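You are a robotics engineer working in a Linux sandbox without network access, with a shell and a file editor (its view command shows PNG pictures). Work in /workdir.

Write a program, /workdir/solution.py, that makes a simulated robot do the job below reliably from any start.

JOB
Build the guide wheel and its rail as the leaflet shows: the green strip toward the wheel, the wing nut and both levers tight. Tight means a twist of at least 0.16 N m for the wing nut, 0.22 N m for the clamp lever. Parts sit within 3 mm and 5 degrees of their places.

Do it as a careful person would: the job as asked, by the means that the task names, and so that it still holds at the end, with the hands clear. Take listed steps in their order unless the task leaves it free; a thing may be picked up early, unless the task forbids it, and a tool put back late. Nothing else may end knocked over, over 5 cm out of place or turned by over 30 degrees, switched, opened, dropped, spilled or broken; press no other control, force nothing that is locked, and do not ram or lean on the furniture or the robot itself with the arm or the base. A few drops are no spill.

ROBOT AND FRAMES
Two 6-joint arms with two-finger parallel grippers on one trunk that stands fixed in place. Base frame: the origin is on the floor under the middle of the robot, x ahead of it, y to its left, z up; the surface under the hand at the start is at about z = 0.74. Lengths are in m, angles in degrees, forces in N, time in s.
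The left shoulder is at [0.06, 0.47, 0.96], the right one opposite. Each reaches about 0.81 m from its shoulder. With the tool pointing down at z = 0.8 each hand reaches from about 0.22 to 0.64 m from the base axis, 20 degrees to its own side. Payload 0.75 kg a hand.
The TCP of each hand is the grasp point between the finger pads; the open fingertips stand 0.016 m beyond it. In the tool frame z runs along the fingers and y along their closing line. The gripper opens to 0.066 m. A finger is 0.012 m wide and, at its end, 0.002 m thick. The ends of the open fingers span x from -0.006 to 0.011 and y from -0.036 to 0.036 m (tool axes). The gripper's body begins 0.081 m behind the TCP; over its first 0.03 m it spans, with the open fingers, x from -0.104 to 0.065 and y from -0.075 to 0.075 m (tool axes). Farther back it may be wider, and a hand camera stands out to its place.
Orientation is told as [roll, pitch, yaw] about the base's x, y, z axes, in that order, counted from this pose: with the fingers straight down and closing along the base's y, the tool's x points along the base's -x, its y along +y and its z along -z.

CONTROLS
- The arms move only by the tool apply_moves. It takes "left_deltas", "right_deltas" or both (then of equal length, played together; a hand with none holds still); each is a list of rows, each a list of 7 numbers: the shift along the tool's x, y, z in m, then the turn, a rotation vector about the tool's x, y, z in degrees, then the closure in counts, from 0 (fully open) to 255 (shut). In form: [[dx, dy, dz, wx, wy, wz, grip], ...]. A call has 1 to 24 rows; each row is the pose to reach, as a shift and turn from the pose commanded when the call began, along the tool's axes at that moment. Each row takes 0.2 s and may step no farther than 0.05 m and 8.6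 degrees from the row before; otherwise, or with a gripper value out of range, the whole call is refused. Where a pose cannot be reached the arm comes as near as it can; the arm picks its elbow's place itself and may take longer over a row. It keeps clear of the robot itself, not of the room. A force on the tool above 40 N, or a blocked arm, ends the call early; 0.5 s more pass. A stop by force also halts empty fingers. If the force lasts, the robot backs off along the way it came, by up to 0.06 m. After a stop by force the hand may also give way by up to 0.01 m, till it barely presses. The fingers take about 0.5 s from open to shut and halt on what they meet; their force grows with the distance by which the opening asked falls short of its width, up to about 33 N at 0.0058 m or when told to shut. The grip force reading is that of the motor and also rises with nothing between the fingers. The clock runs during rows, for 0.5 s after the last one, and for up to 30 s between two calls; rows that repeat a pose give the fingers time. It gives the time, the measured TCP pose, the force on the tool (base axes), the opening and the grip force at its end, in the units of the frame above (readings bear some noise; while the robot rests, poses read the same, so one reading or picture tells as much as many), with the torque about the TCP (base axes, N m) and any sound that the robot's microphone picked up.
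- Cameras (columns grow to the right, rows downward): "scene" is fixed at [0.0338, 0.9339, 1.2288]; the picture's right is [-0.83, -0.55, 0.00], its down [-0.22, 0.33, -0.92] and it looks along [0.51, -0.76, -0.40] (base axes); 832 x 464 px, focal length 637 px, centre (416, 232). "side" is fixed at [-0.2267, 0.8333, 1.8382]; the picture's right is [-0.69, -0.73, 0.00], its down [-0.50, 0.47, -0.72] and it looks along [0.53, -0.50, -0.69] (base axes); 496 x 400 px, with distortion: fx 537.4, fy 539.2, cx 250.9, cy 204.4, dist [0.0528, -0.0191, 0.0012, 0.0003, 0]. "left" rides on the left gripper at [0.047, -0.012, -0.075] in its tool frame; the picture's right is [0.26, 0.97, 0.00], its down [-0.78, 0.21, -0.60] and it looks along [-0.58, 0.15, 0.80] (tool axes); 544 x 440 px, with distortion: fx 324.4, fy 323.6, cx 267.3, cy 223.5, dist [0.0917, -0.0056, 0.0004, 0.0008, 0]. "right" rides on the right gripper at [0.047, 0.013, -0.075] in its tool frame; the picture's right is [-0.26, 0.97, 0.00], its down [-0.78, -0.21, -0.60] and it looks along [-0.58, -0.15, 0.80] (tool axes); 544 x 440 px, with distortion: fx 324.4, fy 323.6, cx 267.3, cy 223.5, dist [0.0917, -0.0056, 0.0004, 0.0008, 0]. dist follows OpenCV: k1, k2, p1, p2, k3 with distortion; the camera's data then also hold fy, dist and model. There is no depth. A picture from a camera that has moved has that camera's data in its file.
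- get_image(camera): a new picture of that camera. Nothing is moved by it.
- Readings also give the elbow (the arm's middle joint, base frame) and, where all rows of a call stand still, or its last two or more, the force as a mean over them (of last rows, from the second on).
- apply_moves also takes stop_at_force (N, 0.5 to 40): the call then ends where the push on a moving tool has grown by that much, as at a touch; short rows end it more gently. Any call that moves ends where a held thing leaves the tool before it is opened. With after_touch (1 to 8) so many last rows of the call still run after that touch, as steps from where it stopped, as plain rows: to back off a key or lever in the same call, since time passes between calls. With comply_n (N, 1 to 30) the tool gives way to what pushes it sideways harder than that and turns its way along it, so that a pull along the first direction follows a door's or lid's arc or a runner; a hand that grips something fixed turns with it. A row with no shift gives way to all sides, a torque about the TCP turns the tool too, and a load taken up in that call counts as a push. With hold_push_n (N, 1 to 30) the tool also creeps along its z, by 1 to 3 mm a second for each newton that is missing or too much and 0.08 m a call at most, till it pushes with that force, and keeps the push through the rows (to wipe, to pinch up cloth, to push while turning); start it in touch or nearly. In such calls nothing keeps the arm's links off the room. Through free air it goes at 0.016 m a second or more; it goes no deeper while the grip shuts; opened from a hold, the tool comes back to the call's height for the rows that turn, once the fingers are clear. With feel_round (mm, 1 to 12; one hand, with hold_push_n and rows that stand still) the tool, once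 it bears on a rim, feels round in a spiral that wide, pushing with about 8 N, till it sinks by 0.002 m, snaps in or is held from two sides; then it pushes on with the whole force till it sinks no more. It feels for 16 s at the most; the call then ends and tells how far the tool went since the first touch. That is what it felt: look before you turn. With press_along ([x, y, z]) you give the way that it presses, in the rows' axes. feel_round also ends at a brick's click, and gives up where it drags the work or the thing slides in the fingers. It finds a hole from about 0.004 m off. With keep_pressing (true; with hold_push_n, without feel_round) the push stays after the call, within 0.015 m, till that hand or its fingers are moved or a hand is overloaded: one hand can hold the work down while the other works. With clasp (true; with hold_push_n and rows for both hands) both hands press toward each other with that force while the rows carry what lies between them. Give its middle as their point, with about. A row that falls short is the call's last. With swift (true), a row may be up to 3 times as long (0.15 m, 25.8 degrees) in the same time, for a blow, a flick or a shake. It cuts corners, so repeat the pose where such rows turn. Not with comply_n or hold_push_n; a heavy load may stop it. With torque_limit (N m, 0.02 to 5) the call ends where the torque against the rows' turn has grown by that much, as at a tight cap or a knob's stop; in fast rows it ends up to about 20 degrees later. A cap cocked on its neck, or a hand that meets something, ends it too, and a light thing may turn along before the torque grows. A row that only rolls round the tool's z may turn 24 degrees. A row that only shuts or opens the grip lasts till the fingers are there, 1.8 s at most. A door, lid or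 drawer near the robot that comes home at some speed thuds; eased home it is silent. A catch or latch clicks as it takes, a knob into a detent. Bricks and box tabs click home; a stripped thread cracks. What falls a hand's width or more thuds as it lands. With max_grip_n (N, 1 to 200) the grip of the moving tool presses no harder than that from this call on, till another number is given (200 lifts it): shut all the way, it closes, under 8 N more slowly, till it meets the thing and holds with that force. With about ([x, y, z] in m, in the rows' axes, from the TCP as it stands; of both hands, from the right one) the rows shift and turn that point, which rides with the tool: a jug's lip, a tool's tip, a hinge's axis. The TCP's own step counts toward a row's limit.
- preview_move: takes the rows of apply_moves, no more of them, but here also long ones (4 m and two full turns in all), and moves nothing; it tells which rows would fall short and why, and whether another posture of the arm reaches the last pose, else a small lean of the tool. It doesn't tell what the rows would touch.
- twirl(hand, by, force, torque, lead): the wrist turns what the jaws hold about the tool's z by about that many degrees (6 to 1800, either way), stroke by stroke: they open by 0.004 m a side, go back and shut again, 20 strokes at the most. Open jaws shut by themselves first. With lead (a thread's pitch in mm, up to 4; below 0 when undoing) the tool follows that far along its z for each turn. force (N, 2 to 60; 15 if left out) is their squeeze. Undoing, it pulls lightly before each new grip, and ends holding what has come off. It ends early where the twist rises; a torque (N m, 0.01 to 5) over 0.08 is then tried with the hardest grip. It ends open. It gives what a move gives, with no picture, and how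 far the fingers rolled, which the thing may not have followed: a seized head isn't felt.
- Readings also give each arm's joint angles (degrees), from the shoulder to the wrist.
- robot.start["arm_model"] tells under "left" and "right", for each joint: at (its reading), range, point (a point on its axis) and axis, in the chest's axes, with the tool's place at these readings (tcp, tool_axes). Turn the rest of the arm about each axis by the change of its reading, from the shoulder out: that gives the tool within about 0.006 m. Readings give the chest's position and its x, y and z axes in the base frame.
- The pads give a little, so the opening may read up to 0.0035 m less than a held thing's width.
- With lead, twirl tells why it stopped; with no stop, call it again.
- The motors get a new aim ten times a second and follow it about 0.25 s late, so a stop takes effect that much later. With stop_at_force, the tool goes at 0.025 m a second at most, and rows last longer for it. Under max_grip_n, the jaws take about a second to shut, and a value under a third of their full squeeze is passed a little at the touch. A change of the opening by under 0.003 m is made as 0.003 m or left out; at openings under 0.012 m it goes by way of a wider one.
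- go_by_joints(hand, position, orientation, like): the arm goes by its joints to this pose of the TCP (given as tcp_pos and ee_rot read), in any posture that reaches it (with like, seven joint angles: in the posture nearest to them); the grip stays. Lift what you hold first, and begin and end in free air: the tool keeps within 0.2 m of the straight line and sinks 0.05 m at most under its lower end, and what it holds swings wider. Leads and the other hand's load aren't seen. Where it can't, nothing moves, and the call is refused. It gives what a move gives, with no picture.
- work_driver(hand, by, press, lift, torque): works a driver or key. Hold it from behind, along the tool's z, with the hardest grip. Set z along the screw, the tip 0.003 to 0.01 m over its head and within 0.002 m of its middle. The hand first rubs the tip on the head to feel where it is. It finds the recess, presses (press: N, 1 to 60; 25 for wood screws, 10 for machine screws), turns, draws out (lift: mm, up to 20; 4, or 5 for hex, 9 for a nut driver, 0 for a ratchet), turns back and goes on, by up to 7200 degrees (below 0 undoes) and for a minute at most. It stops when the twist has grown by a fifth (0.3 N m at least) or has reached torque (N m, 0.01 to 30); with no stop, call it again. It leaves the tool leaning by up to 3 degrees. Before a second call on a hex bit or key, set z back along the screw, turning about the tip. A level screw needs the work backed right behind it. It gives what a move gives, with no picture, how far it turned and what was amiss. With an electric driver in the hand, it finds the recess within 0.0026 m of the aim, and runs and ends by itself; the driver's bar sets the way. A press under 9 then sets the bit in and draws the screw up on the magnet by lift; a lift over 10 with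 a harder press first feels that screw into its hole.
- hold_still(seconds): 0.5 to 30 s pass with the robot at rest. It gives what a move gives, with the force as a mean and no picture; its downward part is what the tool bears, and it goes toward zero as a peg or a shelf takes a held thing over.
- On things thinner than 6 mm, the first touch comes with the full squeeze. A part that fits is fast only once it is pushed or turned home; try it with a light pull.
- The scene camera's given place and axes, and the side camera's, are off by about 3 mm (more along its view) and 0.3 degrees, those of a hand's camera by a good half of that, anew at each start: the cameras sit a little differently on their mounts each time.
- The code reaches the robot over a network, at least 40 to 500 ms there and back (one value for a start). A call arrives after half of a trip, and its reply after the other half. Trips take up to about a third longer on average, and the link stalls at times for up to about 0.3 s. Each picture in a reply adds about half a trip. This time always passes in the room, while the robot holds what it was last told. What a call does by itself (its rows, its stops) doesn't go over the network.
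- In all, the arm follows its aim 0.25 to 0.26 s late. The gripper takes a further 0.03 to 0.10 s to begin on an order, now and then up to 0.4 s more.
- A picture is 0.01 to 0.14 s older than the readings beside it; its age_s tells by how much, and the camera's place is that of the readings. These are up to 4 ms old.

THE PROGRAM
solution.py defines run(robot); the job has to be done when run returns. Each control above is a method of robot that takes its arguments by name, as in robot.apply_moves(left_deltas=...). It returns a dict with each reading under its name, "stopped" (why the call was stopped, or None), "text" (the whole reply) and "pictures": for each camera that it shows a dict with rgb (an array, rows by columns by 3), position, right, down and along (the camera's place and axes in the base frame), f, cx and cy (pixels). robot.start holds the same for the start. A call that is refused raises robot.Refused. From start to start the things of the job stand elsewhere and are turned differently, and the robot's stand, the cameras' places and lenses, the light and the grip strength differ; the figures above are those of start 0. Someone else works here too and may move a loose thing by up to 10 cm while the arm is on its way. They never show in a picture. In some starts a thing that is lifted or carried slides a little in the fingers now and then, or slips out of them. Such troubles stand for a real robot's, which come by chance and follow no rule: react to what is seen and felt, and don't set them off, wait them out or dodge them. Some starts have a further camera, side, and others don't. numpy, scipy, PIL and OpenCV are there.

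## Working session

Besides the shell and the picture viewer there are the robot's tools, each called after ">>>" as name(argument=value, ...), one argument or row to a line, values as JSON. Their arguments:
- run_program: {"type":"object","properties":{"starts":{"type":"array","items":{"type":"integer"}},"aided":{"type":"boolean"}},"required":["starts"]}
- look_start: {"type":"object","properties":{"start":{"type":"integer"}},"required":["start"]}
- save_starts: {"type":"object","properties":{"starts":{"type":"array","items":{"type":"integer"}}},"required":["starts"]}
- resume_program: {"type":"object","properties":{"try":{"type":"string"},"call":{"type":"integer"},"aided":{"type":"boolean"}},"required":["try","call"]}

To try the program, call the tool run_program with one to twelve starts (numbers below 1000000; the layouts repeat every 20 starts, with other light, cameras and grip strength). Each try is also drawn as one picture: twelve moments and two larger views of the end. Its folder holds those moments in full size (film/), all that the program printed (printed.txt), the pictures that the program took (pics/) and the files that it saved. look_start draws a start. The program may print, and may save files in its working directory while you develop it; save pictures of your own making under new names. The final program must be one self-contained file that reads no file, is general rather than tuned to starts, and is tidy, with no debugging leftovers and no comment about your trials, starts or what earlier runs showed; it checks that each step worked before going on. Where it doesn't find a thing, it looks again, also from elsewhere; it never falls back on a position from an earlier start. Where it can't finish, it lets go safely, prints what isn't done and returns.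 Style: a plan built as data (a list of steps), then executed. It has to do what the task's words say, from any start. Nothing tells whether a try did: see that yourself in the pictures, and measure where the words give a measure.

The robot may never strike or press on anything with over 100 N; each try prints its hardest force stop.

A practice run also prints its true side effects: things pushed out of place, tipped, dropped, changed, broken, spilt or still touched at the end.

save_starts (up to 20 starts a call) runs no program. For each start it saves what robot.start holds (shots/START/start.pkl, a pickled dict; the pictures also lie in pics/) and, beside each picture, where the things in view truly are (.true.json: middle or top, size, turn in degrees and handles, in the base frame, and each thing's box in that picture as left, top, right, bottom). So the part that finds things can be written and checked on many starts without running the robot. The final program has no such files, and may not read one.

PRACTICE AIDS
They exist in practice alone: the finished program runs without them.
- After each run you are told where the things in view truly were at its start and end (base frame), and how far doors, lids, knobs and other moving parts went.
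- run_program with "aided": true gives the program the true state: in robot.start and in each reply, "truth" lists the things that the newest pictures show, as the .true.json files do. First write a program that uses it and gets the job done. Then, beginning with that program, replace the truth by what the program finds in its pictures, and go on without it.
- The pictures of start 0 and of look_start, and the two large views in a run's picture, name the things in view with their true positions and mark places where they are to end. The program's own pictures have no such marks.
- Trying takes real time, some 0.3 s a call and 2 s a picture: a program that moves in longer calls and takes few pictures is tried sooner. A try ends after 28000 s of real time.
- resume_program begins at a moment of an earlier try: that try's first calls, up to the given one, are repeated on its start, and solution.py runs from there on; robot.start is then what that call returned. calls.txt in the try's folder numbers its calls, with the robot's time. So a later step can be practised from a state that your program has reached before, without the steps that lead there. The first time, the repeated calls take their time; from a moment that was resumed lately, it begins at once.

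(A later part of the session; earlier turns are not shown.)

View /workdir/dev/last_1035.png

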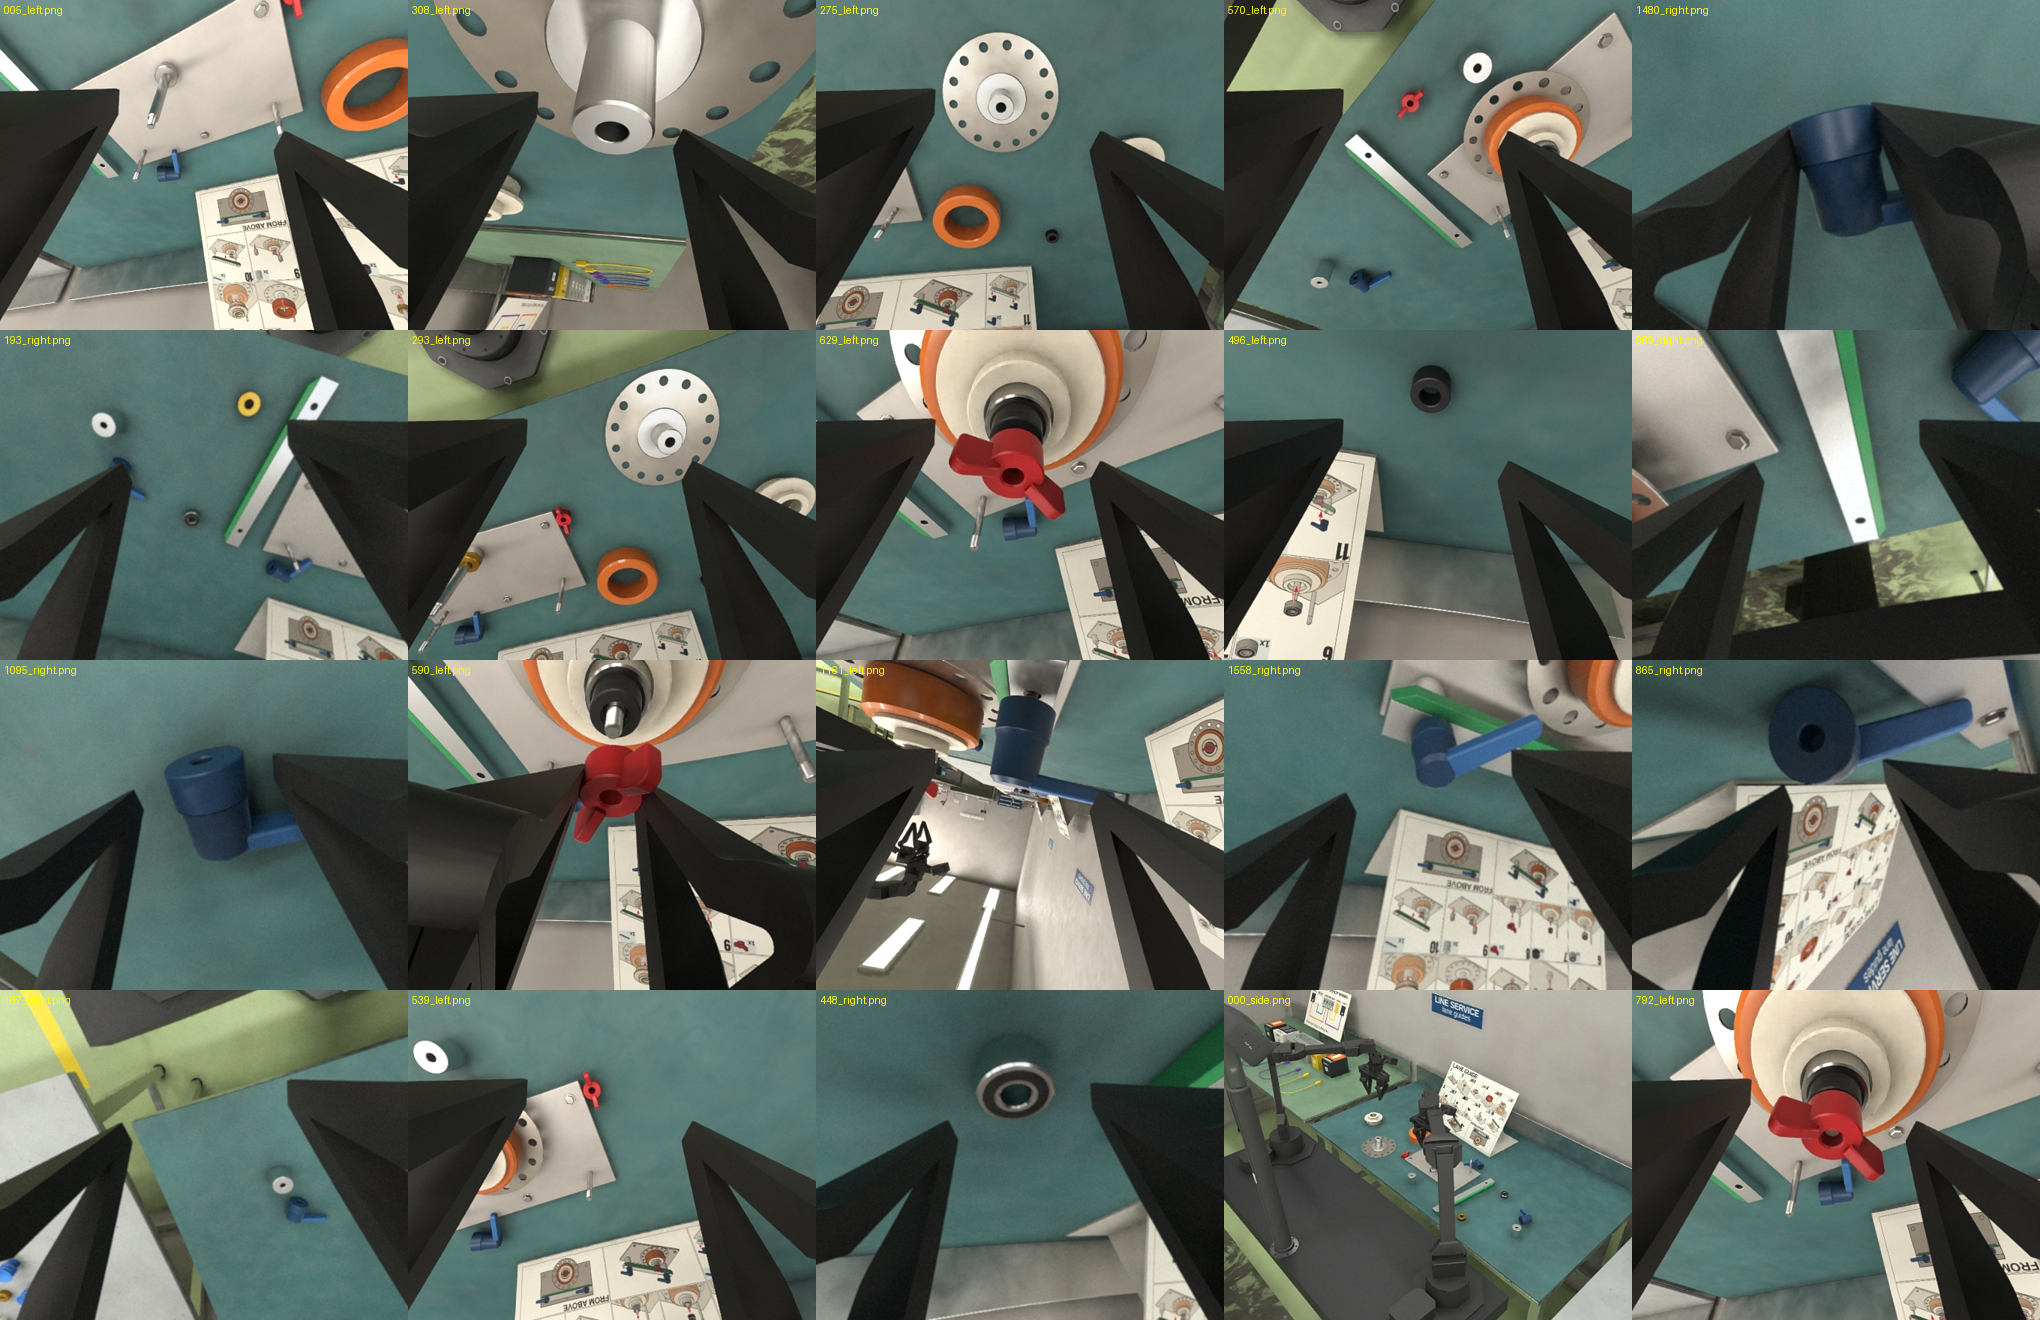

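View /workdir/runs/061_start1035/film/11_2131s.png

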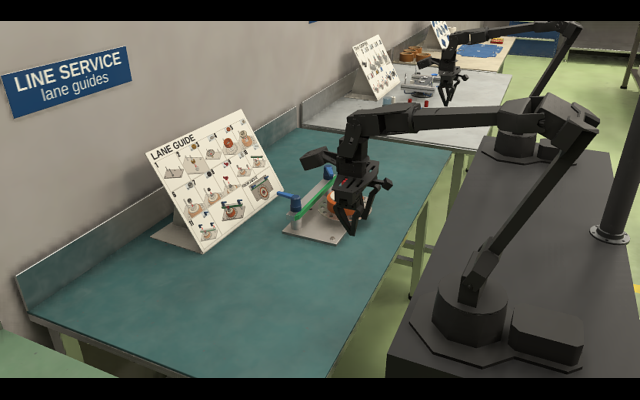

